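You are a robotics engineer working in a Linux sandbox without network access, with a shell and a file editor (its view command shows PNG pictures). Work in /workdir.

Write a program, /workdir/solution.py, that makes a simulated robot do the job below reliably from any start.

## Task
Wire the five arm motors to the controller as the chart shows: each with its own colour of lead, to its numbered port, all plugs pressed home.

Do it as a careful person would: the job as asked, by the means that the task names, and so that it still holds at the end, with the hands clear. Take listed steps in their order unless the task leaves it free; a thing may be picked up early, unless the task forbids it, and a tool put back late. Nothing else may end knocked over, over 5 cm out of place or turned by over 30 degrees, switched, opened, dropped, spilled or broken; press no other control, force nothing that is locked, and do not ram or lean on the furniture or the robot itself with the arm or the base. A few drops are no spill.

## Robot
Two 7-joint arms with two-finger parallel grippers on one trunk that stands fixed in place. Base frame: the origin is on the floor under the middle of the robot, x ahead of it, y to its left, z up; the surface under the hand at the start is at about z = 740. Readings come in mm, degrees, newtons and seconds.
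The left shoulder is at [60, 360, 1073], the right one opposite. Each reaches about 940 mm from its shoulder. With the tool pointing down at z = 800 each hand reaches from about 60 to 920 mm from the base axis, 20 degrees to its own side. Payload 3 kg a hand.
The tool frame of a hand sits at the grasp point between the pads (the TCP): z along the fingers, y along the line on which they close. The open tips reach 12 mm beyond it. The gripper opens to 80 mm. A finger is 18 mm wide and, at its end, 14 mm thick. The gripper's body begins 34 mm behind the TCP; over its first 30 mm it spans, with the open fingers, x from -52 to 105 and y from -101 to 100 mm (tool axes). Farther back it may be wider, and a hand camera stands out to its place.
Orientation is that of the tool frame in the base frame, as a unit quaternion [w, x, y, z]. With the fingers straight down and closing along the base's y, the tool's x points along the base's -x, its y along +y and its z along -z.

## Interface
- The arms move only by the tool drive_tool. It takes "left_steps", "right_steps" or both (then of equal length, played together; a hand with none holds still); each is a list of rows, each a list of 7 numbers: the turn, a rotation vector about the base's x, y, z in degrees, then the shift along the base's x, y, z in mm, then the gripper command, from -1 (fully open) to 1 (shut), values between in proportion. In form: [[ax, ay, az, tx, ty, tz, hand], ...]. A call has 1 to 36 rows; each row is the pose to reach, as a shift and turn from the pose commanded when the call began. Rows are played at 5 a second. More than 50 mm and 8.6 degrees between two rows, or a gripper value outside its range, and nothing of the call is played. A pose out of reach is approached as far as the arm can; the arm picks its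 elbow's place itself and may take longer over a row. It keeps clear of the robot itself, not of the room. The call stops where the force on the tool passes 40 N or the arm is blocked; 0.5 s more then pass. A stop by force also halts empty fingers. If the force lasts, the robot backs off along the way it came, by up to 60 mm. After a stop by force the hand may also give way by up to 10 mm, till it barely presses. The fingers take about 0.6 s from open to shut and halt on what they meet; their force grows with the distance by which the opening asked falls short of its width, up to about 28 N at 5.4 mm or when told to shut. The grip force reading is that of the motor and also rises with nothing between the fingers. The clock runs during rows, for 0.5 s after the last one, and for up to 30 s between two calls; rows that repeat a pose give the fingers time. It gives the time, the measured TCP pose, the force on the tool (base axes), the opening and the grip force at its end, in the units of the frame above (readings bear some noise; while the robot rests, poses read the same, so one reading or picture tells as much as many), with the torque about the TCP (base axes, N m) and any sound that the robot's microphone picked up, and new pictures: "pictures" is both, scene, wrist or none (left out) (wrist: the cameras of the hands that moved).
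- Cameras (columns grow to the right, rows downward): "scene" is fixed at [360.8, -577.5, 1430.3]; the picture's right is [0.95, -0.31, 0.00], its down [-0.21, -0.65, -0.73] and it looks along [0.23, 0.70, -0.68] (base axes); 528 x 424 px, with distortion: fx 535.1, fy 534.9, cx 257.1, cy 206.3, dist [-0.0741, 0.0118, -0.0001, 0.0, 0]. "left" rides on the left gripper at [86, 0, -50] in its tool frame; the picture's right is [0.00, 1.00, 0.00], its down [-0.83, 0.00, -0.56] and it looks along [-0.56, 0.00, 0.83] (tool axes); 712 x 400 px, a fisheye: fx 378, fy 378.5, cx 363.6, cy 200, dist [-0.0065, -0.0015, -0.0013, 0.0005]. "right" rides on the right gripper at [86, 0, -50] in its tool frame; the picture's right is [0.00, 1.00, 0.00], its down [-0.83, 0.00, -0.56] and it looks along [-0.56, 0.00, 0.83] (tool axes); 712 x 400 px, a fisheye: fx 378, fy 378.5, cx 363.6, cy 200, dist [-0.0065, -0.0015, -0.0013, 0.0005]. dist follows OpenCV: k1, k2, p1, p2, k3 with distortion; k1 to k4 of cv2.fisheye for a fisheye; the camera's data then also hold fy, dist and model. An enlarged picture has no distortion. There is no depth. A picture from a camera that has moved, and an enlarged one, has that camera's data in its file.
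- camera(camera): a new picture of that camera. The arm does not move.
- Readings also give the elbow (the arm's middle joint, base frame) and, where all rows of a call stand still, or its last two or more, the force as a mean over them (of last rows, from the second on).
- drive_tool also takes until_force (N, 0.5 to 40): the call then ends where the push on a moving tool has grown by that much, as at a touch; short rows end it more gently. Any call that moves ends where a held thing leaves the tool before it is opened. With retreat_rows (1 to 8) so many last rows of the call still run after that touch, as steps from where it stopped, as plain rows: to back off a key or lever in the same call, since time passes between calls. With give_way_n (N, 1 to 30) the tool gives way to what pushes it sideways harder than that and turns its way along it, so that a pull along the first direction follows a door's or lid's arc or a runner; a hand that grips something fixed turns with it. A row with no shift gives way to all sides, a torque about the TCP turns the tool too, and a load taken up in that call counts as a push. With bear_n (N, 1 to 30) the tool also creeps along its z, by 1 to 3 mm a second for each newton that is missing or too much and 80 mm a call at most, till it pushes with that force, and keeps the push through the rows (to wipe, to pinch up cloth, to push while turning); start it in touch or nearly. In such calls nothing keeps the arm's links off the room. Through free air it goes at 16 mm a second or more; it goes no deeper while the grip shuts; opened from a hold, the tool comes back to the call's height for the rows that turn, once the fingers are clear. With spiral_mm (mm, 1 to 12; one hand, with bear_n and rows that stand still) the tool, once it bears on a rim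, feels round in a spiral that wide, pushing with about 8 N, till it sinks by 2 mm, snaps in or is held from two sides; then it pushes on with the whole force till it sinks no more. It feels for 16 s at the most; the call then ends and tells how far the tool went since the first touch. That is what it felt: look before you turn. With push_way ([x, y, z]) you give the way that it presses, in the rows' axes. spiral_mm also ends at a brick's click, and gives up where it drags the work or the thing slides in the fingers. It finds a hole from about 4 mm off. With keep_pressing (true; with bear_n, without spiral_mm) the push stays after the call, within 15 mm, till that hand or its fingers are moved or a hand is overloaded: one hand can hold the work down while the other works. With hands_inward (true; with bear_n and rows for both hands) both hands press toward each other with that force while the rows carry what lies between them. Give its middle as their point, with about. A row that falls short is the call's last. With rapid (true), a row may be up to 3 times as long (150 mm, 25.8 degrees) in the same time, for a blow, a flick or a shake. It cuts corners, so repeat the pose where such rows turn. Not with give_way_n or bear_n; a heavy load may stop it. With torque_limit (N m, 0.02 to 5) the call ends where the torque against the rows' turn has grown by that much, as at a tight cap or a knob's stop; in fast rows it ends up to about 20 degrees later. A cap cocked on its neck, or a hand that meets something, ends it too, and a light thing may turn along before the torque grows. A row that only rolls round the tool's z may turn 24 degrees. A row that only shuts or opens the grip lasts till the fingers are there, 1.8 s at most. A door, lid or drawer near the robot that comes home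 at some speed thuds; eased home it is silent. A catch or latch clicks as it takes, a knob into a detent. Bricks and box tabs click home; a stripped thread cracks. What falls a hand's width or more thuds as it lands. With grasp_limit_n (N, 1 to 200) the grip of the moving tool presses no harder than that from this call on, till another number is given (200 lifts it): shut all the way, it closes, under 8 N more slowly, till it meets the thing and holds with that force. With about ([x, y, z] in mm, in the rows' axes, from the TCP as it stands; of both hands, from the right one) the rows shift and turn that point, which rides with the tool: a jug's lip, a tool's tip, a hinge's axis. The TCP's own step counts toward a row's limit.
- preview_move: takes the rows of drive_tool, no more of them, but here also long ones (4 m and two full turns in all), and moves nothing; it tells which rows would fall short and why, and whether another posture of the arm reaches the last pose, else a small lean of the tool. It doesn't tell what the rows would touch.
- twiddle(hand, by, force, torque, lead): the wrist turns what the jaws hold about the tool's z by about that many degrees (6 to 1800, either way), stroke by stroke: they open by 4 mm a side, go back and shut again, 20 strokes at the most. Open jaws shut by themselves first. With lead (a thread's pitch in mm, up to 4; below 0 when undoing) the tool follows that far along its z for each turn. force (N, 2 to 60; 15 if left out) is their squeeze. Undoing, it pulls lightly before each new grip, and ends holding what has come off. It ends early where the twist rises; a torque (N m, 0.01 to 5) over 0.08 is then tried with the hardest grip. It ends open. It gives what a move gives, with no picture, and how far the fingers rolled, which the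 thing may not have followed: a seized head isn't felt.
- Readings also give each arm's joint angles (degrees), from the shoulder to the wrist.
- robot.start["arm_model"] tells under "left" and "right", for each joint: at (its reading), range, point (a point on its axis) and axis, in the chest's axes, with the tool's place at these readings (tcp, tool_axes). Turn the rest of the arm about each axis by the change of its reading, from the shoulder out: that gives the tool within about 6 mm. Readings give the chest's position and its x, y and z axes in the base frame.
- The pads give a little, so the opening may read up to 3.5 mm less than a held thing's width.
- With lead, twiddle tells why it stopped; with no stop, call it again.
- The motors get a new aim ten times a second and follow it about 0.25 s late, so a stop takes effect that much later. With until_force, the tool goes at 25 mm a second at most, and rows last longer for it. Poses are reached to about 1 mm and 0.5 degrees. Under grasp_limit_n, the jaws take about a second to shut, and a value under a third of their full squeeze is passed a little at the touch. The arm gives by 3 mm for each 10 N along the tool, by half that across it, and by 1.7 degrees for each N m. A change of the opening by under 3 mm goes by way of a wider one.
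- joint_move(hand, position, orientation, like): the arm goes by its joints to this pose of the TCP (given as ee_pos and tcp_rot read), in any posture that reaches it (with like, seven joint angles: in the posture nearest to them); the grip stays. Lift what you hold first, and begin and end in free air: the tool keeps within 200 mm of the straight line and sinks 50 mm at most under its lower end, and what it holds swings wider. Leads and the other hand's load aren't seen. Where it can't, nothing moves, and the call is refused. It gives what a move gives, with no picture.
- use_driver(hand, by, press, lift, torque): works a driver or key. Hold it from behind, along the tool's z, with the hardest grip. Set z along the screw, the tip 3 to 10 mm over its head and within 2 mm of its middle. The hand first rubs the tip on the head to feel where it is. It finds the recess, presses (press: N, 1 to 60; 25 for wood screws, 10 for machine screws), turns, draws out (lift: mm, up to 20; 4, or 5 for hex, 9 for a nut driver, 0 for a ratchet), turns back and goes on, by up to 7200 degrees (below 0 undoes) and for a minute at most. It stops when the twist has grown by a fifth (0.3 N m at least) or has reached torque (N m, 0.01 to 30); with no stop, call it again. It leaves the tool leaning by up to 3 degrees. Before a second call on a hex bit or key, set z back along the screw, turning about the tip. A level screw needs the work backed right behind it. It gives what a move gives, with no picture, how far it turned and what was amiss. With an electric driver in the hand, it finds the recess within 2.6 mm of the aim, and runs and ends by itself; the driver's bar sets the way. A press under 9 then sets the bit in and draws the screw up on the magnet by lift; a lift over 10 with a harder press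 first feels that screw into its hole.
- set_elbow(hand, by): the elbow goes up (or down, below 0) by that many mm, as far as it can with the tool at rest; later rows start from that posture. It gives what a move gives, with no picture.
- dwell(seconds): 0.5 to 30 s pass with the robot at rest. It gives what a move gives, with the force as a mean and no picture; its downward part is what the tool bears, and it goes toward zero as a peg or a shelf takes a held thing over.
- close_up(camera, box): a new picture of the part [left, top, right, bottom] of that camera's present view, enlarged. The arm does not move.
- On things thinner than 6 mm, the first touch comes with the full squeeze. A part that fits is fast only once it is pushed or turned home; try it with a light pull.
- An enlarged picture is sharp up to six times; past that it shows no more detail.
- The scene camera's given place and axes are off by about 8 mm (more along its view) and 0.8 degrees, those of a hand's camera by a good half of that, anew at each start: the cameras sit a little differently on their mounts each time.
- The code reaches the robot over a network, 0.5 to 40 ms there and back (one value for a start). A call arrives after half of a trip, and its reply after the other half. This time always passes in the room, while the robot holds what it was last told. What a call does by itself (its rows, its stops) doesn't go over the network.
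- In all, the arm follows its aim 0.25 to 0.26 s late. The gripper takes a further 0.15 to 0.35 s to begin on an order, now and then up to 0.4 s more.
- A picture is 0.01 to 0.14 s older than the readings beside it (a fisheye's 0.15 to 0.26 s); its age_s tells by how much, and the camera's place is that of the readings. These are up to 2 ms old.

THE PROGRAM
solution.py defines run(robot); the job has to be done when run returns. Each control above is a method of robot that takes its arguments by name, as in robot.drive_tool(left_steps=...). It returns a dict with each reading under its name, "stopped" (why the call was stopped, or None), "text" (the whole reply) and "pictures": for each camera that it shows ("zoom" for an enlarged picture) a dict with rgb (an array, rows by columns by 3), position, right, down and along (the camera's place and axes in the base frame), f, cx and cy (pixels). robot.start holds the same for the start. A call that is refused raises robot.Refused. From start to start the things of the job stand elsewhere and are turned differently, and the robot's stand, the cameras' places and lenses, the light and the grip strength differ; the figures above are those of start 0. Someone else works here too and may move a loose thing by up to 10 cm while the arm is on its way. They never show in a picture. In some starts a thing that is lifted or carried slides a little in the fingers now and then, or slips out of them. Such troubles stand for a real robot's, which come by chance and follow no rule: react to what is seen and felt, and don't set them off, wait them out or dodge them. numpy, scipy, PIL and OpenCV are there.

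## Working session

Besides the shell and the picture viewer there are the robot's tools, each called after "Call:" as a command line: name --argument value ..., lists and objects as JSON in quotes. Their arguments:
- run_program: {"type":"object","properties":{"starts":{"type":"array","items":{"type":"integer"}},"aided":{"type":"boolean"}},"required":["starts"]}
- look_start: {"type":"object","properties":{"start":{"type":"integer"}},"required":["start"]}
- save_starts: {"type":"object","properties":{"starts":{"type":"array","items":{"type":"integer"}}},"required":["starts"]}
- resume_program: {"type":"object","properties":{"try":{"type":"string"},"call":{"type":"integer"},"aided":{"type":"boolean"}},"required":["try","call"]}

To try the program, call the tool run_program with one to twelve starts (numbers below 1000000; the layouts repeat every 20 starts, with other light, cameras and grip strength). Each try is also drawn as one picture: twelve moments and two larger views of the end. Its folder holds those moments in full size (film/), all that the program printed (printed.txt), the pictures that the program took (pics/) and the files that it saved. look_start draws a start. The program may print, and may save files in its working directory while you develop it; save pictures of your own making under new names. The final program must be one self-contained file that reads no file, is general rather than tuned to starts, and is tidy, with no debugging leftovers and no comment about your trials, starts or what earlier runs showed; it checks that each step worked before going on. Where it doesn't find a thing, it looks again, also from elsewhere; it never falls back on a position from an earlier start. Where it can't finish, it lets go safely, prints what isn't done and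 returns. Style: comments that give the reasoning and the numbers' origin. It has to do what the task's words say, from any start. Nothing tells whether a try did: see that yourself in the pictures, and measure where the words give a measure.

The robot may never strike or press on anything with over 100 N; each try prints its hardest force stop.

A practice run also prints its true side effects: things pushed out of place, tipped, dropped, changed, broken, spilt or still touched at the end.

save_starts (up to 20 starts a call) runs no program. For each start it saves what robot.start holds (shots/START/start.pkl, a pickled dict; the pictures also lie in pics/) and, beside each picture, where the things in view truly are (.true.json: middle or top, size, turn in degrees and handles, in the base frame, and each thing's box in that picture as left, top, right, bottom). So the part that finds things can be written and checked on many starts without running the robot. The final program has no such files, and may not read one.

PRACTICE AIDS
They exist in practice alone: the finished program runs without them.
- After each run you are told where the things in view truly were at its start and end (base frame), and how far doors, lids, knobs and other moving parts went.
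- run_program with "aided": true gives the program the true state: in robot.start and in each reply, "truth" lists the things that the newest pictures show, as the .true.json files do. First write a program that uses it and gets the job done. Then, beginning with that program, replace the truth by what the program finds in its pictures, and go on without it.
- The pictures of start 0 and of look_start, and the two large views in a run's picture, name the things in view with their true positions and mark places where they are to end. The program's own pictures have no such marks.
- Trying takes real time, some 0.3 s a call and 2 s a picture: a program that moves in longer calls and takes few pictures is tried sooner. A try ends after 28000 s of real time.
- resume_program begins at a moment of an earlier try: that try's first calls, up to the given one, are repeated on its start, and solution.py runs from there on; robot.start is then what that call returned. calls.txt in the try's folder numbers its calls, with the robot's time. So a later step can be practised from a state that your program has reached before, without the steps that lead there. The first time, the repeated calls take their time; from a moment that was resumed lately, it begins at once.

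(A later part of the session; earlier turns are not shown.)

View /workdir/runs/039_start211/film.png

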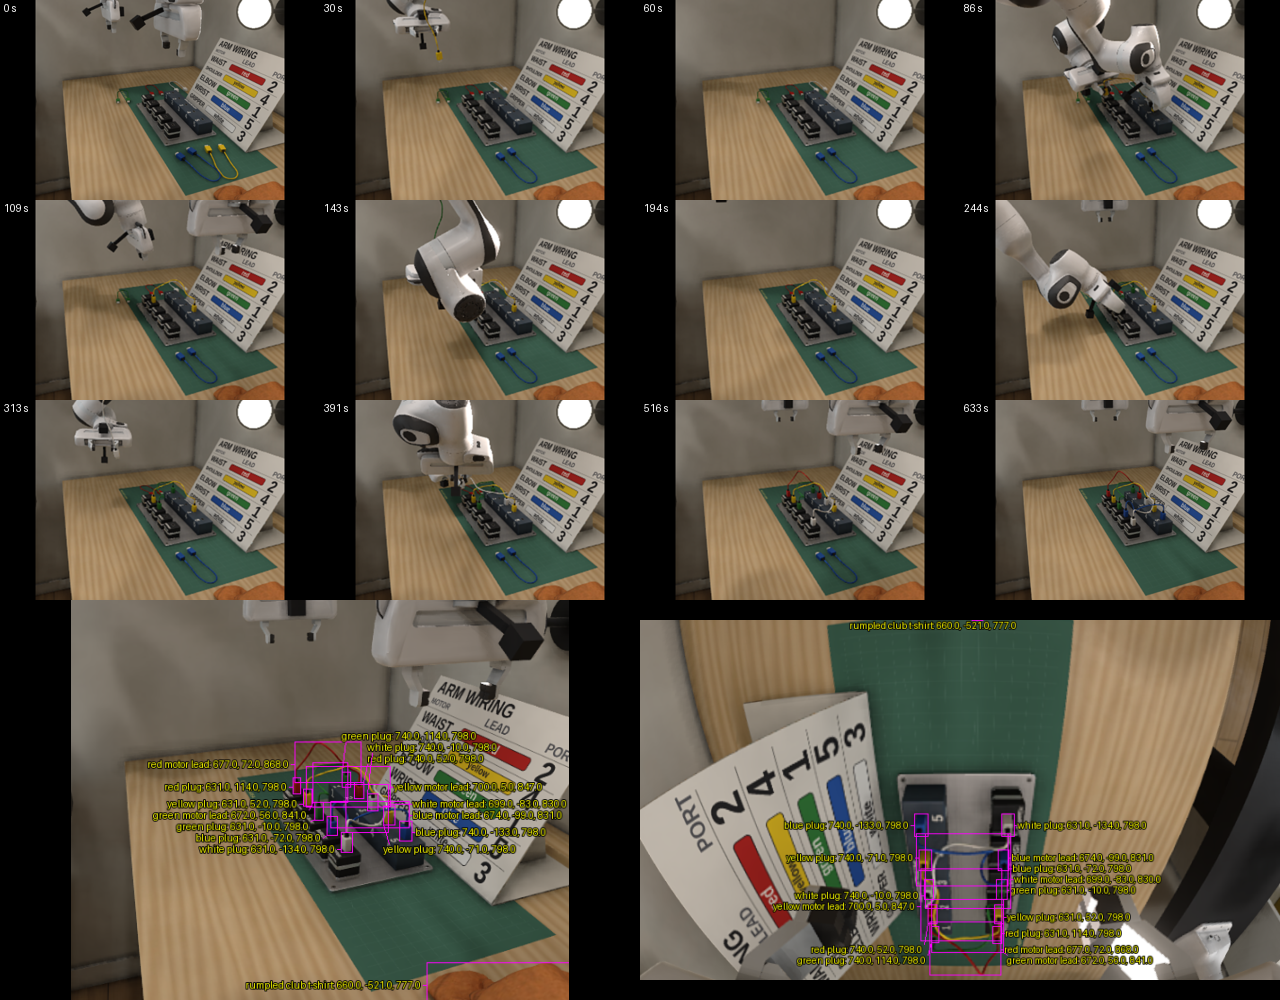

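```bash
cd /workdir && wc -l src/*.py && cat src/d_job.py
```

```text
  386 src/a_base.py
  259 src/b_plugs.py
  188 src/c_arms.py
  624 src/d_job.py
 1457 total


# --------------------------------------------------------------------------------------- job

def grip(pitch, behind):
    """The tool in a plug's frame, for fingers at that pitch while the plug points down."""
    return Pose([0, 0, -behind], aim(0, 90).T @ aim(0, pitch))


# From the side the pads cover the body's front 8 mm, which leaves its rear half to the other
# hand. Under a slant of 33 the camera would meet the table when the plug is set.
GRIPS = {'side': grip(0, -1).back(5.5), 'rear': grip(90, 23.5), 'slant': grip(40, 20)}


def hanging_grip(plug, kind):
    """The tool's pose for a side or slant grip, adapted to a plug that hangs crooked.

    A hand that points up has its wrist at the table. A steep one would push the cable away,
    and its forearm would meet the holder.
    """
    square = elevation(plug.R[:, 0])  # the pitch of a hand that meets the plug squarely
    if kind == 'side':
        return plug @ grip(np.clip(np.clip(square, -10, 25) - square, -15, 20), -1).back(5.5)
    return plug @ grip(np.clip(max(min(38 - square, 43), -10 - square), 38, 57), 20)


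def flipped(plug):
    """The same plug, for both its faces are alike."""
    return plug @ Pose([0, 0, 0], turn(180 * UP))


def facing(plug, R):
    return plug if plug.R[:, 1] @ R[:, 1] > 0 else flipped(plug)


def hover(tool):
    """Where a hand takes its last look before it goes down to a pose."""
    return tool.back(40) + 50 * UP


def is_square(width):
    """A body that is square between the pads reads 16.1 to 16.8, one held by its corners 20."""
    return 15.3 < width < 17.5


class Job:
    """What is known of the scene and of the grips, and the steps that wire a lead."""

    def __init__(self, robot):
        self.arms = Arms(robot)
        self.troubles = (Trouble, robot.Refused)
        self.board = self.chart = None
        self.motor = self.colour = self.port = None  # the present lead
        self.seated = set()  # names of the sockets that have their plugs
        self.loose, self.pressed = set(), set()  # those to press again, and those that have been
        self.kind = dict.fromkeys(HANDS)  # of each hand's grip: None, 'any' or a name in GRIPS
        self.held = {}  # hand: its plug's pose in the tool's frame
        self.setbacks = 0  # with the present lead; each new attempt differs by it
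        self.tried = []  # places where the fingers came down for the present lead

    # ---- the scene

    def pair(self, place, angle, pitch):
        """Mirrored poses for both hands in the board's frame; the numbers are the left hand's."""
        return {hand: self.board @ Pose(np.multiply(place, [1, side, 1]), aim(angle * side, pitch))
                for hand, side in SIDE.items()}

    def survey(self, attempt):
        """Find the board exactly, with it the cameras' seats, and return the chart's rows."""
        arms = self.arms
        if attempt:
            arms.go({hand: Pose([500 + 40 * attempt, 200 * SIDE[hand], 1100], aim(0, 90))
                     for hand in HANDS})
        self.board = find_board([arms.look(hand) for hand in HANDS])
        pictures, chart_pictures = [], []
        # Three attitudes tell all axes of a seat apart; the slanting one also faces the chart.
        for place, angle, pitch in (([20, 135, 150], 0, 90), ([-90, 140, 223], 0, 55),
                                    ([55, 100, 160], -90, 90)):
            arms.go(self.pair(place + attempt * np.array([-10, 8, 10]), angle, pitch))
            for hand in HANDS:
                view = arms.zoom(hand, self.board([55, 50 * SIDE[hand], 0]), 150)
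                pictures.append((hand, view.picture))
                if pitch < 90:
                    chart_pictures.append((hand, arms.look(hand).picture))
        self.board, arms.seats = calibrate(self.board, pictures)
        views = [View(picture, arms.seats[hand]) for hand, picture in chart_pictures]
        self.chart = find_chart(views, self.board)
        return read_chart(views, self.chart)

    def socket(self, name):
        """The pose of a plug that is home in that socket."""
        return self.board @ Pose(SOCKETS[name], aim(0, 90))

    def solid(self, points):
        """How deep points lie in the board, seated plugs, the chart's stand or a side wall."""
        local = self.board.inverse()(points)
        plugs = [(SOCKETS[name] - [8, 10, 0], SOCKETS[name] + [8, 10, 45]) for name in self.seated]
        return np.max([depth_in(local, *box) for box in (MOTOR_ROW, CONTROLLER, *plugs)]
                      + [chart_depth(points, self.chart), abs(local[..., 1]) - 480], 0)

    def parked(self, hand, look=0):
        """High up, looking down beside the board, on it, in front of it or farther out."""
        places = [50, 300, 290], [70, 170, 290], [-130, 200, 270], [0, 390, 290]
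        return self.pair(places[look], -90, 90)[hand]

    def park(self, opening, look=0):
        self.arms.opening = dict.fromkeys(HANDS, opening)
        self.arms.go({hand: self.parked(hand, look) for hand in HANDS})
        self.arms.untwist()

    def station(self, height):
        """Where leads change hands: over free table in front of the board."""
        return np.array([min(self.board.p[0] - 130, 480), 0, height])

    def port_hands(self):
        """The hands that reach the present port while the other one reaches the motor."""
        def spare(hand, other):
            motor = self.socket(self.motor)
            # By the arm model, a wrist cannot bend up to the slant within 255 of its shoulder's y.
            return min(reach_left(hand, self.socket(self.port) @ GRIPS['rear']),
                       reach_left(other, motor @ GRIPS['slant']),
                       360 - SIDE[other] * motor.p[1] - 255)

        enough = min(15, max(spare(*pair) for pair in OTHER.items()))
        return [hand for hand in HANDS if spare(hand, OTHER[hand]) >= enough]

    # ---- grips

    def close(self, hand, kind, plug):
        """Grip a plug; to lift it, any hold on its body will do."""
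        width = self.arms.jaws(hand, 0)
        if not (10 < width < 30 if kind == 'any' else is_square(width)):
            raise Trouble(f'the jaws came to {width} mm')
        self.kind[hand] = kind
        # The pads centre the plug and turn it parallel to themselves.
        seen = self.arms.pose(hand).inverse() @ plug
        nose = unit(seen.R[:, 2] * [1, 0, 1])
        self.held[hand] = Pose(seen.p * [1, 0, 1],
                               np.column_stack([np.cross([0, 1, 0], nose), [0, 1, 0], nose]))

    def release(self, hand, opening):
        self.kind[hand] = None
        self.arms.jaws(hand, opening)

    def plug(self, hand):
        return self.arms.pose(hand) @ self.held[hand]

    def check_hold(self, hand, from_aside=False):
        """Measure the plug in the hand; a grip that is no longer fit for its use counts as 'any'.

        A hand's own camera lies in the plane of its pads, where it can mistake a lean by 10,
        enough to jam the plug. The other hand's camera, looking from aside, shows it well.
        """
        tool, kind = self.arms.pose(hand), self.kind[hand]

        def measure(eye, *search):
            view = self.arms.zoom(eye, self.plug(hand)(MIDDLE), 34)
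            score, plug = held_plug(view, self.colour, tool, self.held[hand], *search)
            if score > 0.35:  # the cable may cover half of the outline
                self.held[hand] = tool.inverse() @ plug
            return score > 0.35

        if from_aside:
            seen = measure(OTHER[hand], [6, 0.8, 6, 1.5, 10, 1.5], (-4, 0, 4), (-12, 0, 12))
            seen |= measure(hand, [0.7, 1, 0.4, 2, 0.7, 2])
        else:
            seen = measure(hand, [6, 1, 6, 2, 8, 2], (-4, 0, 4))
        actual = self.held[hand].inverse()
        tilt = rotvec(actual.R @ GRIPS[kind].R.T)[1]
        tips = actual(hand_points(17)[0])[:, 2].max()
        # The fingers must leave room for the other hand's or clear the socket, and the camera
        # must clear the table.
        if not {'side': seen and abs(tilt) < 25 and -6 < actual.p[2] < 7,
                'rear': tips < -1.5 and abs(tilt) < 18,
                'slant': seen and tips < -1.5 and -7 < tilt < 20}[kind]:
            self.kind[hand] = 'any'
            raise Trouble(f'the {kind} grip is not true')

    # ---- from the table

    def plugs_seen(self, view, around, radius, colours):
        """[(score, pose)] of these colours' plugs on the table, or dropped on the board."""
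        span = np.arange(-radius, radius)
        height = self.board.p[2] - BOARD_HEIGHT + 6  # of a lying body's middle
        surface = grid(around[0] + span, around[1] + span, [height])[:, :, 0]
        if self.setbacks:
            local = self.board.inverse()(surface)
            on_top = (depth_in(local, *MOTOR_ROW) > 0) | (depth_in(local, *CONTROLLER) > 0)
            surface[on_top, 2] += BOARD_HEIGHT
        sight = np.linspace(surface[::5, ::5], view.position, 40)
        hidden = cv2.resize(self.solid(sight).max(0), surface.shape[:2]) > 2
        hidden |= view.project(surface)[..., 1] > 310  # below that row are the fingers
        surface[hidden] = np.nan
        return [sighting for colour in colours
                for sighting in lying_plugs(view, colour, surface, self.setbacks > 0)]

    def times_tried(self, place):
        return sum(np.linalg.norm((place - other)[:2]) < 15 for other in self.tried)

    def plan_pick(self, hands, sightings, neighbours=()):
        """The best (hand, opening, landing pose, gripping pose, plug) to take a plug from above.

        Where a neighbour leaves no room for a finger, the fingers land ahead of the nose and
        slide back along the plug, which pushes the neighbour off.
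        """
        plugs = []
        for score, plug in sorted(sightings, key=lambda sighting: -sighting[0]):
            if all(np.linalg.norm(plug(MIDDLE) - other(MIDDLE)) > 12 for _, other in plugs):
                plugs.append((score, plug))
        port_hands, plans = self.port_hands(), []
        # A skewed plug turns into line as the jaws shut, but a square grip is surer.
        ways = [(skew, 0) for skew in (0, 15, -15, 30, -30, 40, -40)] + [(0, 36)]
        for hand, (score, plug), flip, (skew, slide), pitch in itertools.product(
                hands, plugs, (0, 180), ways, (90, 80, 70, 62, 105, 120)):
            opening, ahead = 28 + abs(skew) / 8, azimuth(plug.R[:, 2])
            fingers, bulk = hand_points(opening)
            R = aim(ahead + flip + skew, pitch)
            tool = Pose(plug(MIDDLE) - 6 * R[:, 2], R)
            tool += (plug(MIDDLE)[2] - 3 - tool(fingers)[:, 2].min()) * UP  # tips 3 over the table
            landing = tool + slide * heading(ahead)
            reach = min(reach_left(hand, pose) for pose in (tool, landing, hover(landing)))
            if reach <= 3:
                continue
            room = -self.solid(np.r_[tool(bulk), landing(bulk), landing(fingers)]).max()
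            if room < 4:
                continue
            gaps = [-depth_in(other.inverse()(landing(fingers)), [-7, -9, -26], [7, 9, 4]).max()
                    for _, other in [*plugs, *neighbours] if other is not plug]
            # Doubt and tight places weigh most, then an odd grip, then wasted motion.
            risk = (10 * max(1 - score, 0) + 4 * self.times_tried(landing.p)
                    + 1.5 * (4 - min([4, *gaps])) + max(15 - room, 0) / 2 + max(25 - reach, 0) / 4)
            oddness = abs(skew) / 15 + abs(pitch - 85) / 30 + slide / 8
            now = self.arms.pose(hand)
            motion = (2 * (hand not in port_hands) + np.hypot(*(tool.p - now.p)[:2]) / 60
                      + abs(wrap(azimuth(R[:, 1]) - azimuth(now.R[:, 1]))) / 90)
            plans.append((risk + oddness + motion, hand, opening, landing, tool, plug))
        if not plans:
            raise Trouble('no plug of it is in sight and in reach')
        return min(plans, key=lambda plan: plan[0])[1:]

    def find_lead(self):
        """Sightings of the present lead's plugs, from as many places as it takes."""
        arms, sightings = self.arms, []
        for look in range(4):
            self.park(50, look)
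            for hand in HANDS:
                middle = self.board([30, 130 * SIDE[hand], 0])
                sightings += self.plugs_seen(arms.look(hand), middle, 350, [self.colour])
            # White print on black can pass for a plug with its boot, up to a score of 1.
            if any(score > 1 and not self.times_tried(plug(MIDDLE)) for score, plug in sightings):
                break
        return sightings

    def pick(self):
        """Lift the lead by one plug."""
        arms = self.arms
        hand, _, landing, tool, plug = self.plan_pick(HANDS, self.find_lead())
        try:
            # The lead may be moved by 100 meanwhile: go down only on what a near view confirms.
            for _ in range(4):
                near = hover(landing)
                above = max(near.p[2] + 70, self.board.p[2] + 150)  # over all cables
                legs = [{hand: pose + max(above - pose.p[2], 0) * UP}
                        for pose in (arms.pose(hand), near)]
                arms.go(*legs, {hand: near, OTHER[hand]: self.parked(OTHER[hand])})
                view = arms.look(hand)
                _, opening, landing, tool, plug = self.plan_pick(
                    [hand], self.plugs_seen(view, plug(MIDDLE), 130, [self.colour]),
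                    self.plugs_seen(view, plug(MIDDLE), 80, set(COLOURS) - {self.colour}))
                shift, angle = arms.miss(hand, hover(landing))
                if shift < 25 and angle < 35:
                    break
            else:
                raise Trouble('it does not lie still')
        finally:
            self.tried.append(landing.p)
        arms.opening[hand] = opening
        arms.go({hand: landing.back(55)}, {hand: landing.back(22)}, step=20, rest=0)
        arms.settle(hand, landing.back(22), 1.3)
        arms.creep(hand, landing)
        if np.any(landing.p != tool.p):
            arms.creep(hand, tool)
        self.close(hand, 'any', facing(plug, tool.R))

    def raised(self, hand):
        """Legs that lift a lead within the arm's reach and bring it forward past the board."""
        tool = self.arms.pose(hand)
        if tool.p[2] > 1000:
            return []
        R = aim(azimuth(tool.R[:, 1]) - 90, 80)
        # At 1140 the lead's free end, up to 290 lower, is well over the board.
        return [{hand: tool.back(50)}] + [{hand: Pose([min(tool.p[0], x), tool.p[1], 1140], R)}
                                          for x in (600, self.station(0)[0] + 30)]

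    def trail(self, hand, R):
        """Where the lead's free end hangs, from a hand with these axes.

        The cable is stiff, so its end hangs aside, the way it leaves the hand. A plug held from
        behind sends it out past the palm, on the camera's side.
< truncated lines 306-330 >
...and]))
        spot = Pose(place, aim(bearing, 90))
        # A cable keeps some of a sharp bend, so the holder leans the way that lowers its root.
        R = aim(inward(holder) + (0, 25, -25)[self.setbacks % 3],
                100 if self.held[holder].R[0, 2] > 0.7 else 70)
        arms.opening[hand] = 54
        arms.go(*self.raised(holder),
                {holder: Pose(spot.p - self.trail(holder, R), R),
                 hand: (spot @ grip(20, 10)).back(140)}, rest=8, gentle=True)
        arms.untwist()
        plug = self.line_up(hand, kind, spot, bearing)
        tool = hanging_grip(plug, kind)
        arms.go({hand: tool.back(30)}, {hand: tool}, step=12, rest=0)
        arms.settle(hand, tool, 1.5)
        self.close(hand, kind, plug)

    def line_up(self, hand, kind, spot, bearing):
        """The hanging plug's pose, once it rests near the spot and faces the hand close by."""
        arms, holder = self.arms, OTHER[hand]

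        def twist(plug):
            return wrap(bearing - azimuth(hanging_grip(plug, kind).R[:, 2]))

        def carry(plug):
            """The holder's motion that brings the plug to the spot and faces it to the taker."""
            return Pose(spot.p, turn(twist(plug) * UP)) @ Pose(-plug.p)

        def awkward(plug):
            """What the holder lacks in reach and the taker has too much or too little in pitch."""
            pitch = -elevation(hanging_grip(plug, kind).R[:, 2])
            return (max(15 - reach_left(holder, carry(plug) @ arms.pose(holder)), 0)
                    + 4 * max(-12 - pitch, 0, pitch - (30 if kind == 'side' else 44))
                    + abs(twist(plug)) / 60)

        # After a move the hanging end swings or creeps for 4 to 8 s, so two looks have to agree:
        # within 3, or at last within what the 18 wide pads forgive.
        plug, near = spot, False
        for look in range(12):
            last, guess = plug, plug if near else spot
            view = arms.zoom(hand, guess(MIDDLE), 55 if near else 100)
            score, plug = hanging_plug(view, self.colour, guess)
            if score < 0.5 or elevation(plug.R[:, 2]) > -12:
                raise Trouble('no plug is seen hanging')
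            shift = np.linalg.norm(plug(MIDDLE) - last(MIDDLE))
            if shift > 12 and not near:
                continue
            plug = min(plug, flipped(plug), key=awkward)
            if awkward(plug) > 22:
                raise Trouble('the plug hangs too crooked')
            # The taker itself follows a twist of up to 17.
            if abs(twist(plug)) > 17 or np.linalg.norm(plug.p - spot.p) > 50:
                lift, plug = carry(plug) @ arms.pose(holder), carry(plug) @ plug
                # A cable at rest may not pass on a mere turn, but it follows a light tug.
                arms.go({holder: lift + 15 * UP, hand: hanging_grip(plug, kind).back(65)},
                        {holder: lift}, step=25, rest=8, gentle=True)
            elif near and shift < max(3, look / 2):
                return plug
            else:
                arms.go({hand: hanging_grip(plug, kind).back(50)}, step=25)
            near = True
        raise Trouble('the hanging plug does not come square and to rest')

    def swap(self, hand):
        """Leave the lead to the other hand alone. Side by side, they bend the cable least."""
        other, side = OTHER[hand], SIDE[hand]
        self.arms.go({other: Pose(self.station(1100) - [0, 50 * side, 0], aim(inward(other), 90)),
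                      hand: Pose(self.station(1120) + [0, 110 * side, 0], aim(inward(hand), 55))},
                     step=30)
        self.kind[other] = 'any'
        self.release(hand, 40)
        self.arms.untwist()

    def hand_over(self, hand):
        """Let the first plug go, and grip from behind the one that the other hand has taken."""
        arms, giver = self.arms, OTHER[hand]
        offer = Pose(self.station(1040), aim(inward(giver), 35))
        # Here the cable is slack, and the plug that is let go swings down clear of the giver.
        beside = Pose(offer.p + [0, 110 * SIDE[hand], 140], aim(inward(hand), 70))
        arms.go({giver: offer, hand: beside}, step=30)
        self.release(hand, 40)
        self.check_hold(giver)
        plug = facing(self.plug(giver), arms.pose(hand).R)
        tool = plug @ GRIPS['rear']
        arms.go({hand: tool.back(70)}, {hand: tool.back(15)}, step=25, rest=0)
        arms.creep(hand, tool)
        self.close(hand, 'rear', plug)
        self.release(giver, 56)  # wider than the other hand's fingers are outside (45)
        arms.go({giver: offer.back(30)}, {giver: offer.back(60), hand: tool.back(80)}, rest=0)
        arms.untwist()

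    # ---- into the sockets

    def over(self, hand, name, height):
        """The hand's pose that has its plug's nose that high over a socket."""
        return (self.socket(name) + (NOSE + height) * UP) @ self.held[hand].inverse()

    def press_home(self, hand, name):
        """The catch snaps 4 short of home, and friction can keep a plug anywhere on that way."""
        self.seated.add(name)
        self.arms.bear(hand)
        self.release(hand, 30)

    def insert(self, hand, name):
        """Press the plug in until it snaps; where it lands on the rim, feel for the opening."""
        arms = self.arms
        for spiral in (5, 9):
            arms.go(*[{hand: self.over(hand, name, height)} for height in (10, 4)], step=10, rest=0)
            arms.settle(hand, self.over(hand, name, 4), 0.7)
            # The catch takes over 10 N, for which the arm gives by 3 mm and more.
            arms.sounds.clear()
            arms.go({hand: self.over(hand, name, -NOSE - 7)}, step=2, rest=1, until_force=17)
            if not arms.sounds:
                arms.bear(hand, spiral_mm=spiral)
            if arms.sounds[-1:] == ['snap']:
                self.press_home(hand, name)
                return
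            arms.go({hand: arms.pose(hand) + 18 * UP}, step=10)
            self.check_hold(hand)
        self.kind[hand] = 'any'
        raise Trouble(f'the plug did not snap into {name}')

    def set_port(self, hand):
        """Bring both plugs down together, 160 to 190 apart, so that the cable stays slack."""
        arms, other = self.arms, OTHER[hand]
        self.check_hold(other)
        tool = self.over(hand, self.port, 14)
        # The motor hand waits in front of the motors, turned so that the hands stay 35 apart.
        R, side = aim(-65 * SIDE[other], 35), SIDE[other]
        arms.go({hand: tool + [-50, 0, 245], other: Pose(tool.p + [-190, 60 * side, 135], R)},
                {hand: tool + 115 * UP, other: Pose(tool.p + [-155, 85 * side, 110], R)}, step=35)
        self.check_hold(hand, from_aside=True)  # up here no cable of another lead is in the way
        tool = self.over(hand, self.port, 14)
        arms.go({hand: tool, other: Pose(tool.p + [-155, 65 * side, 33], R)}, step=35)
        self.insert(hand, self.port)

    def set_motor(self, hand):
        """The port hand measures the other's grip, then clears away while that swings round."""
        arms, other, side = self.arms, OTHER[hand], SIDE[hand]
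        wait = arms.pose(hand) + 17 * UP
        # This puts the camera 260 from the plug, 45 to the side of its face.
        eye = Pose(wait.p - 160 * heading(70 * side) + 80 * UP, aim(70 * side, 55))
        arms.go({other: arms.pose(other) + [-20, 0, 150]},
                {other: Pose(eye.p + [60, -30 * side, 60], aim(50 * side, 75)), hand: wait},
                {other: eye})
        self.check_hold(hand, from_aside=True)
        # Kept steep, the wrist has the range for the swing.
        steep = Pose(wait.p + [-5, -30 * side, 0], aim(-40 * side, 72))
        over = self.over(hand, self.motor, 22)
        arms.go({other: eye + [40, -100 * side, 80]}, {other: self.parked(other), hand: steep},
                {hand: Pose(over.p + [-30, 0, 25], aim(0, 65))}, {hand: over})
        self.insert(hand, self.motor)
        away = arms.pose(hand).back(60)
        arms.go({hand: away}, {hand: Pose(away.p + 130 * UP, aim(0, 75))})

    def grip_seated(self, name, kind):
        """Grip a plug that stands in its socket, and return the hand that has it."""
        arms, tool = self.arms, self.socket(name) @ GRIPS['rear']
        port_hands = self.port_hands()
        hand = max(HANDS, key=lambda hand: min(reach_left(hand, tool), 15) + (hand in port_hands))
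        arms.opening[hand] = 34
        arms.go({hand: tool + [-40, 0, 200], OTHER[hand]: self.parked(OTHER[hand])},
                {hand: tool.back(70)}, {hand: tool.back(20)}, step=30)
        arms.creep(hand, tool)
        self.seated.remove(name)
        self.loose.discard(name)
        self.close(hand, kind, self.socket(name))
        return hand

    def unplug(self, name):
        """A lead with one loose end is taken up again by the end whose place is known."""
        hand = self.grip_seated(name, 'rear')
        self.arms.go({hand: self.arms.pose(hand).back(25)}, step=3)

    def press_again(self, name):
        """Press a doubtful plug home; where the fingers find none, its lead is wired anew."""
        hand = self.grip_seated(name, 'any')
        self.press_home(hand, name)
        self.pressed.add(name)
        self.arms.go({hand: self.arms.pose(hand).back(170)}, step=30)

    # ---- the order of things

    def step(self):
        """Do the next thing for the present lead, going by what the hands hold."""
        holder = {kind: hand for hand, kind in self.kind.items() if kind}
        ends, port_hands = self.seated & {self.motor, self.port}, self.port_hands()
        if len(ends) == 2:
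            self.press_again(min(ends & self.loose))
        elif ends and 'slant' in holder:
            self.set_motor(holder['slant'])
        elif ends:
            self.unplug(ends.pop())
        elif 'slant' in holder:
            self.set_port(holder['rear'])
        elif 'side' in holder and OTHER[holder['side']] in port_hands:
            self.hand_over(OTHER[holder['side']])
        elif 'side' in holder:
            self.swap(OTHER[holder['side']])
        elif holder.get('rear') in port_hands:
            self.take(OTHER[holder['rear']], 'slant')
        elif holder:
            self.take(OTHER[holder.popitem()[1]], 'side')
        else:
            self.pick()

    def regroup(self, afresh):
        """After a trouble: keep one grip at most (afresh: none), and park the empty hands."""
        arms = self.arms
        holders = sorted((hand for hand in HANDS if self.kind[hand] and arms.width(hand) > 1.2),
                         key=lambda hand: arms.pose(hand).R[2, 2])  # the steeper hand is kept
        if self.seated & {self.motor, self.port}:
            holders = []
        # An end that is let go must swing down clear of the board.
        if len(holders) == 2 and arms.pose(holders[0]).p[2] < 950:
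            arms.go({hand: arms.pose(hand) + [-110, 0, 150] for hand in HANDS}, step=30)
        arms.untwist()
        for hand in sorted(set(HANDS) - set(holders[:1]), key=lambda hand: arms.pose(hand).p[2]):
            self.release(hand, 34)
            tool = arms.pose(hand)
            # Low down the way out leads up. High up it is level, as the other hand may be above.
            away = Pose([*tool.back(60).p[:2], max(tool.p[2], 950)], tool.R)
            arms.go({hand: tool.back(60 if tool.p[2] < 900 else 10)}, {hand: away},
                    {hand: self.parked(hand)}, step=30)
        for hand in holders[:1]:
            if self.kind[hand] != 'rear' or not is_square(arms.width(hand)):
                self.kind[hand] = 'any'
            if afresh:
                self.put_down(hand)

    def is_wired(self, row):
        motor, _, port = row
        return self.seated - self.loose >= {motor, port}

    def wire(self, row):
        """Work on one lead until both its plugs are home, or nine setbacks have come."""
        self.motor, self.colour, self.port = row
        self.setbacks, self.tried, mended = 0, [], 0
        while not self.is_wired(row) or mended < self.setbacks:
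            try:
                if mended < self.setbacks:
                    # A grip that has led to three troubles is given up for a new one.
                    self.regroup(afresh=self.setbacks % 3 == 0 or self.setbacks > 9)
                    mended = self.setbacks
                    if self.setbacks >= 9:
                        return
                else:
                    self.step()
            except self.troubles as trouble:
                print(f'{self.colour} lead: {trouble}')
                self.setbacks += 1
                if self.setbacks > 12:  # not even the way back to rest works
                    raise

    def inspect(self, rows):
        """Look at all plugs that were pressed in, for a snagged cable may have pulled at them."""
        arms, heights = self.arms, {}
        colours = {name: colour for motor, colour, port in rows for name in (motor, port)}
        self.park(80)
        # From low in front the cables hide little, and a plug's height shows to within 1.
        for place, angle, pitch in (([-50, 190, 130], -55, 62), ([-100, 150, 120], -35, 60)):
            if self.seated - set(heights):
                arms.go(self.pair(place, angle, pitch))
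            for name in sorted(self.seated - set(heights)):
                home = self.socket(name)
                for hand in sorted(HANDS, key=lambda hand: arms.miss(hand, home)[0]):
                    proud = standing(arms.zoom(hand, home(MIDDLE), 40), colours[name], home)
                    if proud is not None:
                        heights[name] = proud
                        break
        # A plug that cannot be seen is pressed again too, but only once.
        self.loose = {name for name in self.seated
                      if (heights[name] > 1.2 if name in heights else name not in self.pressed)}
        self.park(80)


def run(robot):
    job = Job(robot)
    for attempt in range(4):
        try:
            rows = job.survey(attempt)
            break
        except job.troubles as trouble:
            print(f'Looking again: {trouble}')
    else:
        print('Not done: no motor is wired, for the board or the chart could not be made out.')
        return
    # Long runs come first: they lie flat, while the slack of short ones stands in the way.
    rows.sort(key=lambda row: -np.linalg.norm(SOCKETS[row[0]] - SOCKETS[row[2]]))
    try:
        for _ in range(3):
            for row in rows:
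                job.wire(row)
            job.inspect(rows)
            if all(map(job.is_wired, rows)):
                break
    except job.troubles as trouble:
        print(f'Giving up: {trouble}')
        robot.drive_tool(**{hand + '_steps': [[0] * 6 + [0]] for hand in HANDS})
    for row in rows:
        outcome = 'Done' if job.is_wired(row) else 'Not done'
        print('{}: {} by the {} lead to port {}'.format(outcome, *row))
```

```bash
cd /workdir && cat src/c_arms.py
```

```text
# -------------------------------------------------------------------------------------- arms

def reach_left(hand, pose):
    """How far the arm is from being stretched out at a pose; the lengths are the arm model's."""
    way = pose.back(207).p - [60, 360 * SIDE[hand], 1073]
    along = way @ pose.R[:, 2]
    # The last joint lets the hand point from 209 inward to 119 outward of the arm's direction;
    # 10 of that are kept for a hand that leans.
    swing = wrap((azimuth(pose.R[:, 1]) - 90 - azimuth(way)) * SIDE[hand] + 45)
    return min(719 - np.hypot(along, np.linalg.norm(way - along * pose.R[:, 2]) - 88),
               3 * (154 - abs(swing)))


def hand_points(opening):
    """Points on the fingers, and on body, camera and wrist, in the tool's frame."""
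    faces = np.outer([-1, 1], opening / 2 + np.array([0, 14])).ravel()
    fingers = grid([-9, 0, 9], faces, [12, 6, 0, -10])
    bulk = [grid(np.linspace(-32, 32, 7), np.linspace(-100, 100, 15), [-34]),
            grid([-32, 32], [-100, 100], [-100]), grid([-52], [-35, 0, 35], [-53, -89]),
            grid([83, 111], [-14, 14], [-56, -84]), grid([-50, 0, 50], [-50, 0, 50], [-140, -200])]
    return fingers.reshape(-1, 3), np.concatenate([part.reshape(-1, 3) for part in bulk])


def plan_paths(corners, step, rest, gentle):
    """{hand: [pose for each row]} through corners, each {hand: pose}; the first is the start.

    Yaw is interpolated within the wrist's range and never the short way across its stop.
    A gentle path is averaged over five rows, one swing of a hanging lead, which calms it.
    """
    def state(hand, pose):
        yaw, roll, pitch = Rotation.from_matrix(pose.R @ aim(0, 0).T).as_euler('ZXY', degrees=True)
        return np.r_[pose.p, wrap(yaw + 70 * SIDE[hand]), roll, pitch]

    def pose_of(hand, values):
        R = Rotation.from_euler('ZXY', values[3:] - [70 * SIDE[hand], 0, 0], degrees=True)
        return Pose(values[:3], R.as_matrix() @ aim(0, 0))

    hands = list(corners[0])
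    states = np.array([[state(hand, corner[hand]) for hand in hands] for corner in corners])
    change = np.diff(states, axis=0)
    # A row may be 50 mm and 8.6 degrees long; the first and last two are eased.
    times = np.r_[0, np.maximum(np.linalg.norm(change[..., :3], axis=-1) / step,
                                np.linalg.norm(change[..., 3:], axis=-1) / 7).max(1).cumsum()]
    speeds = np.r_[0.25, 0.6, np.ones(int(times[-1])), 0.6, 0.25] if times[-1] > 1 else np.ones(1)
    ticks = times[-1] * np.r_[0, speeds.cumsum() / speeds.sum(), np.ones(rest)]
    states = np.apply_along_axis(lambda column: np.interp(ticks, times, column), 0, states)
    if gentle:
        states = uniform_filter1d(states, 5, axis=0, mode='nearest', origin=2)
    return {hand: [pose_of(hand, row) for row in states[:, k]] for k, hand in enumerate(hands)}


def rows_for(start, poses):
    return [[*rotvec(pose.R @ start.R.T), *(pose.p - start.p)] for pose in poses]


class Arms:
    """Moves, grips, pictures and sounds of both arms."""

    def __init__(self, robot):
        self.robot, self.reading = robot, robot.start
        self.opening = dict.fromkeys(HANDS, 80)
        self.shut = set()  # hands that grip
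        self.sounds = []  # of catches: 'snap' as one takes, 'pop' as it lets go
        self.seats = dict.fromkeys(HANDS, np.zeros(6))
        self.first = {hand: (self.pose(hand), robot.start['pictures'][hand]) for hand in HANDS}
        self.asked = {hand: self.pose(hand).p for hand in HANDS}

    def pose(self, hand):
        w, *xyz = self.reading[hand + '_tcp_rot']
        return Pose(self.reading[hand + '_ee_pos'], Rotation.from_quat([*xyz, w]).as_matrix())

    def width(self, hand):
        return self.reading[hand + '_gripper_width']

    def force(self, hand):
        return self.reading[hand + '_ft_force']

    def miss(self, hand, goal):
        """Distance and angle from a hand to a pose."""
        pose = self.pose(hand)
        return np.linalg.norm(goal.p - pose.p), np.linalg.norm(rotvec(goal.R @ pose.R.T))

    def drive(self, rows, **options):
        """Play each hand's rows (turn and shift); returns why the call was stopped, or None."""
        steps = {hand + '_steps': [[*map(float, row), 1 - self.opening[hand] / 40] for row in own]
                 for hand, own in rows.items()}
        gripping = [hand for hand in self.shut if self.width(hand) > 10]  # a body is 13 thick
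        self.reading = self.robot.drive_tool(**steps, **options)
        for line in self.reading['text'].splitlines():
            if line.startswith('heard'):
                self.sounds += [sound for sound in ('snap', 'pop') if sound in line]
        stop = self.reading['stopped']
        for hand in rows:
            self.asked[hand] = (self.pose(hand).p if stop or 'bear_n' in options
                                else self.asked[hand] + rows[hand][-1][3:])
        if any(self.width(hand) < 10 for hand in gripping):
            raise Trouble('a plug slipped from the fingers')
        return stop

    def go(self, *legs, step=45, rest=1, gentle=False, **options):
        """Move through legs, each {hand: pose}, by step mm a row; True if a touch ended it.

        The joints stick within a millimetre or two of their aim, at random, so the start is
        taken half way between where the hand was sent and where it is.
        """
        hands = [hand for hand in HANDS if any(hand in leg for leg in legs)]
        for hand in hands:
            self.asked[hand] = (self.asked[hand] + self.pose(hand).p) / 2
        corners = [{hand: Pose(self.asked[hand], self.pose(hand).R) for hand in hands}]
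        for leg in legs:
            corners.append({**corners[-1], **leg})
        paths = plan_paths(corners, step, rest, gentle)
        for k in range(0, len(paths[hands[0]]) - 1, 36):
            rows = {hand: rows_for(path[k], path[k + 1:k + 37]) for hand, path in paths.items()}
            stop = self.drive(rows, **options)
            if stop and 'as much as was asked' in stop:  # the stop by until_force
                return True
            if stop:
                self.retrace(paths)
                raise Trouble(stop)
        if not options and any(self.miss(hand, corners[-1][hand])[0] > 12 for hand in hands):
            raise Trouble('an arm fell short')
        return False

    def retrace(self, paths):
        """Go three rows back: the way the arms came is the only one that is known to be free."""
        k = np.sum([[sum(self.miss(hand, pose)) for pose in paths[hand]] for hand in paths], 0)
        self.drive({hand: rows_for(self.pose(hand), path[k.argmin()::-1][:4])
                    for hand, path in paths.items()})

    def settle(self, hand, goal, within):
        """Correct the pose until it reads right, but never against a touch (noise is under 2 N)."""
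        for _ in range(6):
            shift, angle = self.miss(hand, goal)
            if (shift < within and angle < within + 0.3) or np.linalg.norm(self.force(hand)) > 3:
                break
            self.go({hand: goal}, step=15, rest=0)

    def creep(self, hand, goal):
        """The last stretch of a way. A touch just short of the goal will do, an earlier one not."""
        if not self.go({hand: goal}, step=5, rest=0, until_force=7):
            self.settle(hand, goal, 1.3)
        elif self.miss(hand, goal)[0] > 5:
            raise Trouble('the hand touched something')

    def bear(self, hand, **options):
        """Press straight down for a second, with more force than a plug's catch takes."""
        self.drive({hand: np.zeros((5, 6))}, bear_n=18, push_way=[0, 0, -1], **options)

    def jaws(self, hand, opening):
        """Set the opening (0 grips) and return the width that the fingers come to."""
        self.opening[hand] = opening
        self.shut.discard(hand)
        self.drive({hand: np.zeros((1, 6))})
        if not opening:
            self.shut.add(hand)
        return self.width(hand)

    def untwist(self):
        """Left to itself an arm winds round: its elbow toward a wall, its wrist over to a stop.

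        While it unwinds the hand strays by up to 110, so it has to be that high over the board.
        """
        for hand in HANDS:
            joints = self.reading[hand + '_joint angles']
            # The first and third joints turn about nearly the same axis, so their sum is kept.
            like = [joints[0] + joints[2] - 15, joints[1], 15, *joints[3:]]
            if abs(joints[4]) > 120 and joints[5] < 0:
                like[4:] = wrap(joints[4] + 180), -joints[5], wrap(joints[6] + 225) - 45
            if np.abs(np.subtract(like, joints)).max() > 25 and self.pose(hand).p[2] > 900:
                self.reading = self.robot.joint_move(
                    hand=hand, position=self.reading[hand + '_ee_pos'],
                    orientation=self.reading[hand + '_tcp_rot'], like=like)

    def look(self, hand):
        return View(self.robot.camera(camera=hand)['pictures'][hand], self.seats[hand])

    def zoom(self, hand, point, radius):
        """An enlarged view round a point. The camera rides on the hand, so any picture aims it."""
        tool, picture = self.first[hand]
        view, point = View(picture, self.seats[hand]), (tool @ self.pose(hand).inverse())(point)
        size = np.array(view.rgb.shape[1::-1])
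        half = min(radius * view.scale(point), size[1] / 2)
        centre = view.project(point).clip(half, size - half)
        box = [int(edge) for edge in (*centre - half, *centre + half)]
        return View(self.robot.close_up(camera=hand, box=box)['pictures']['zoom'], self.seats[hand])
```

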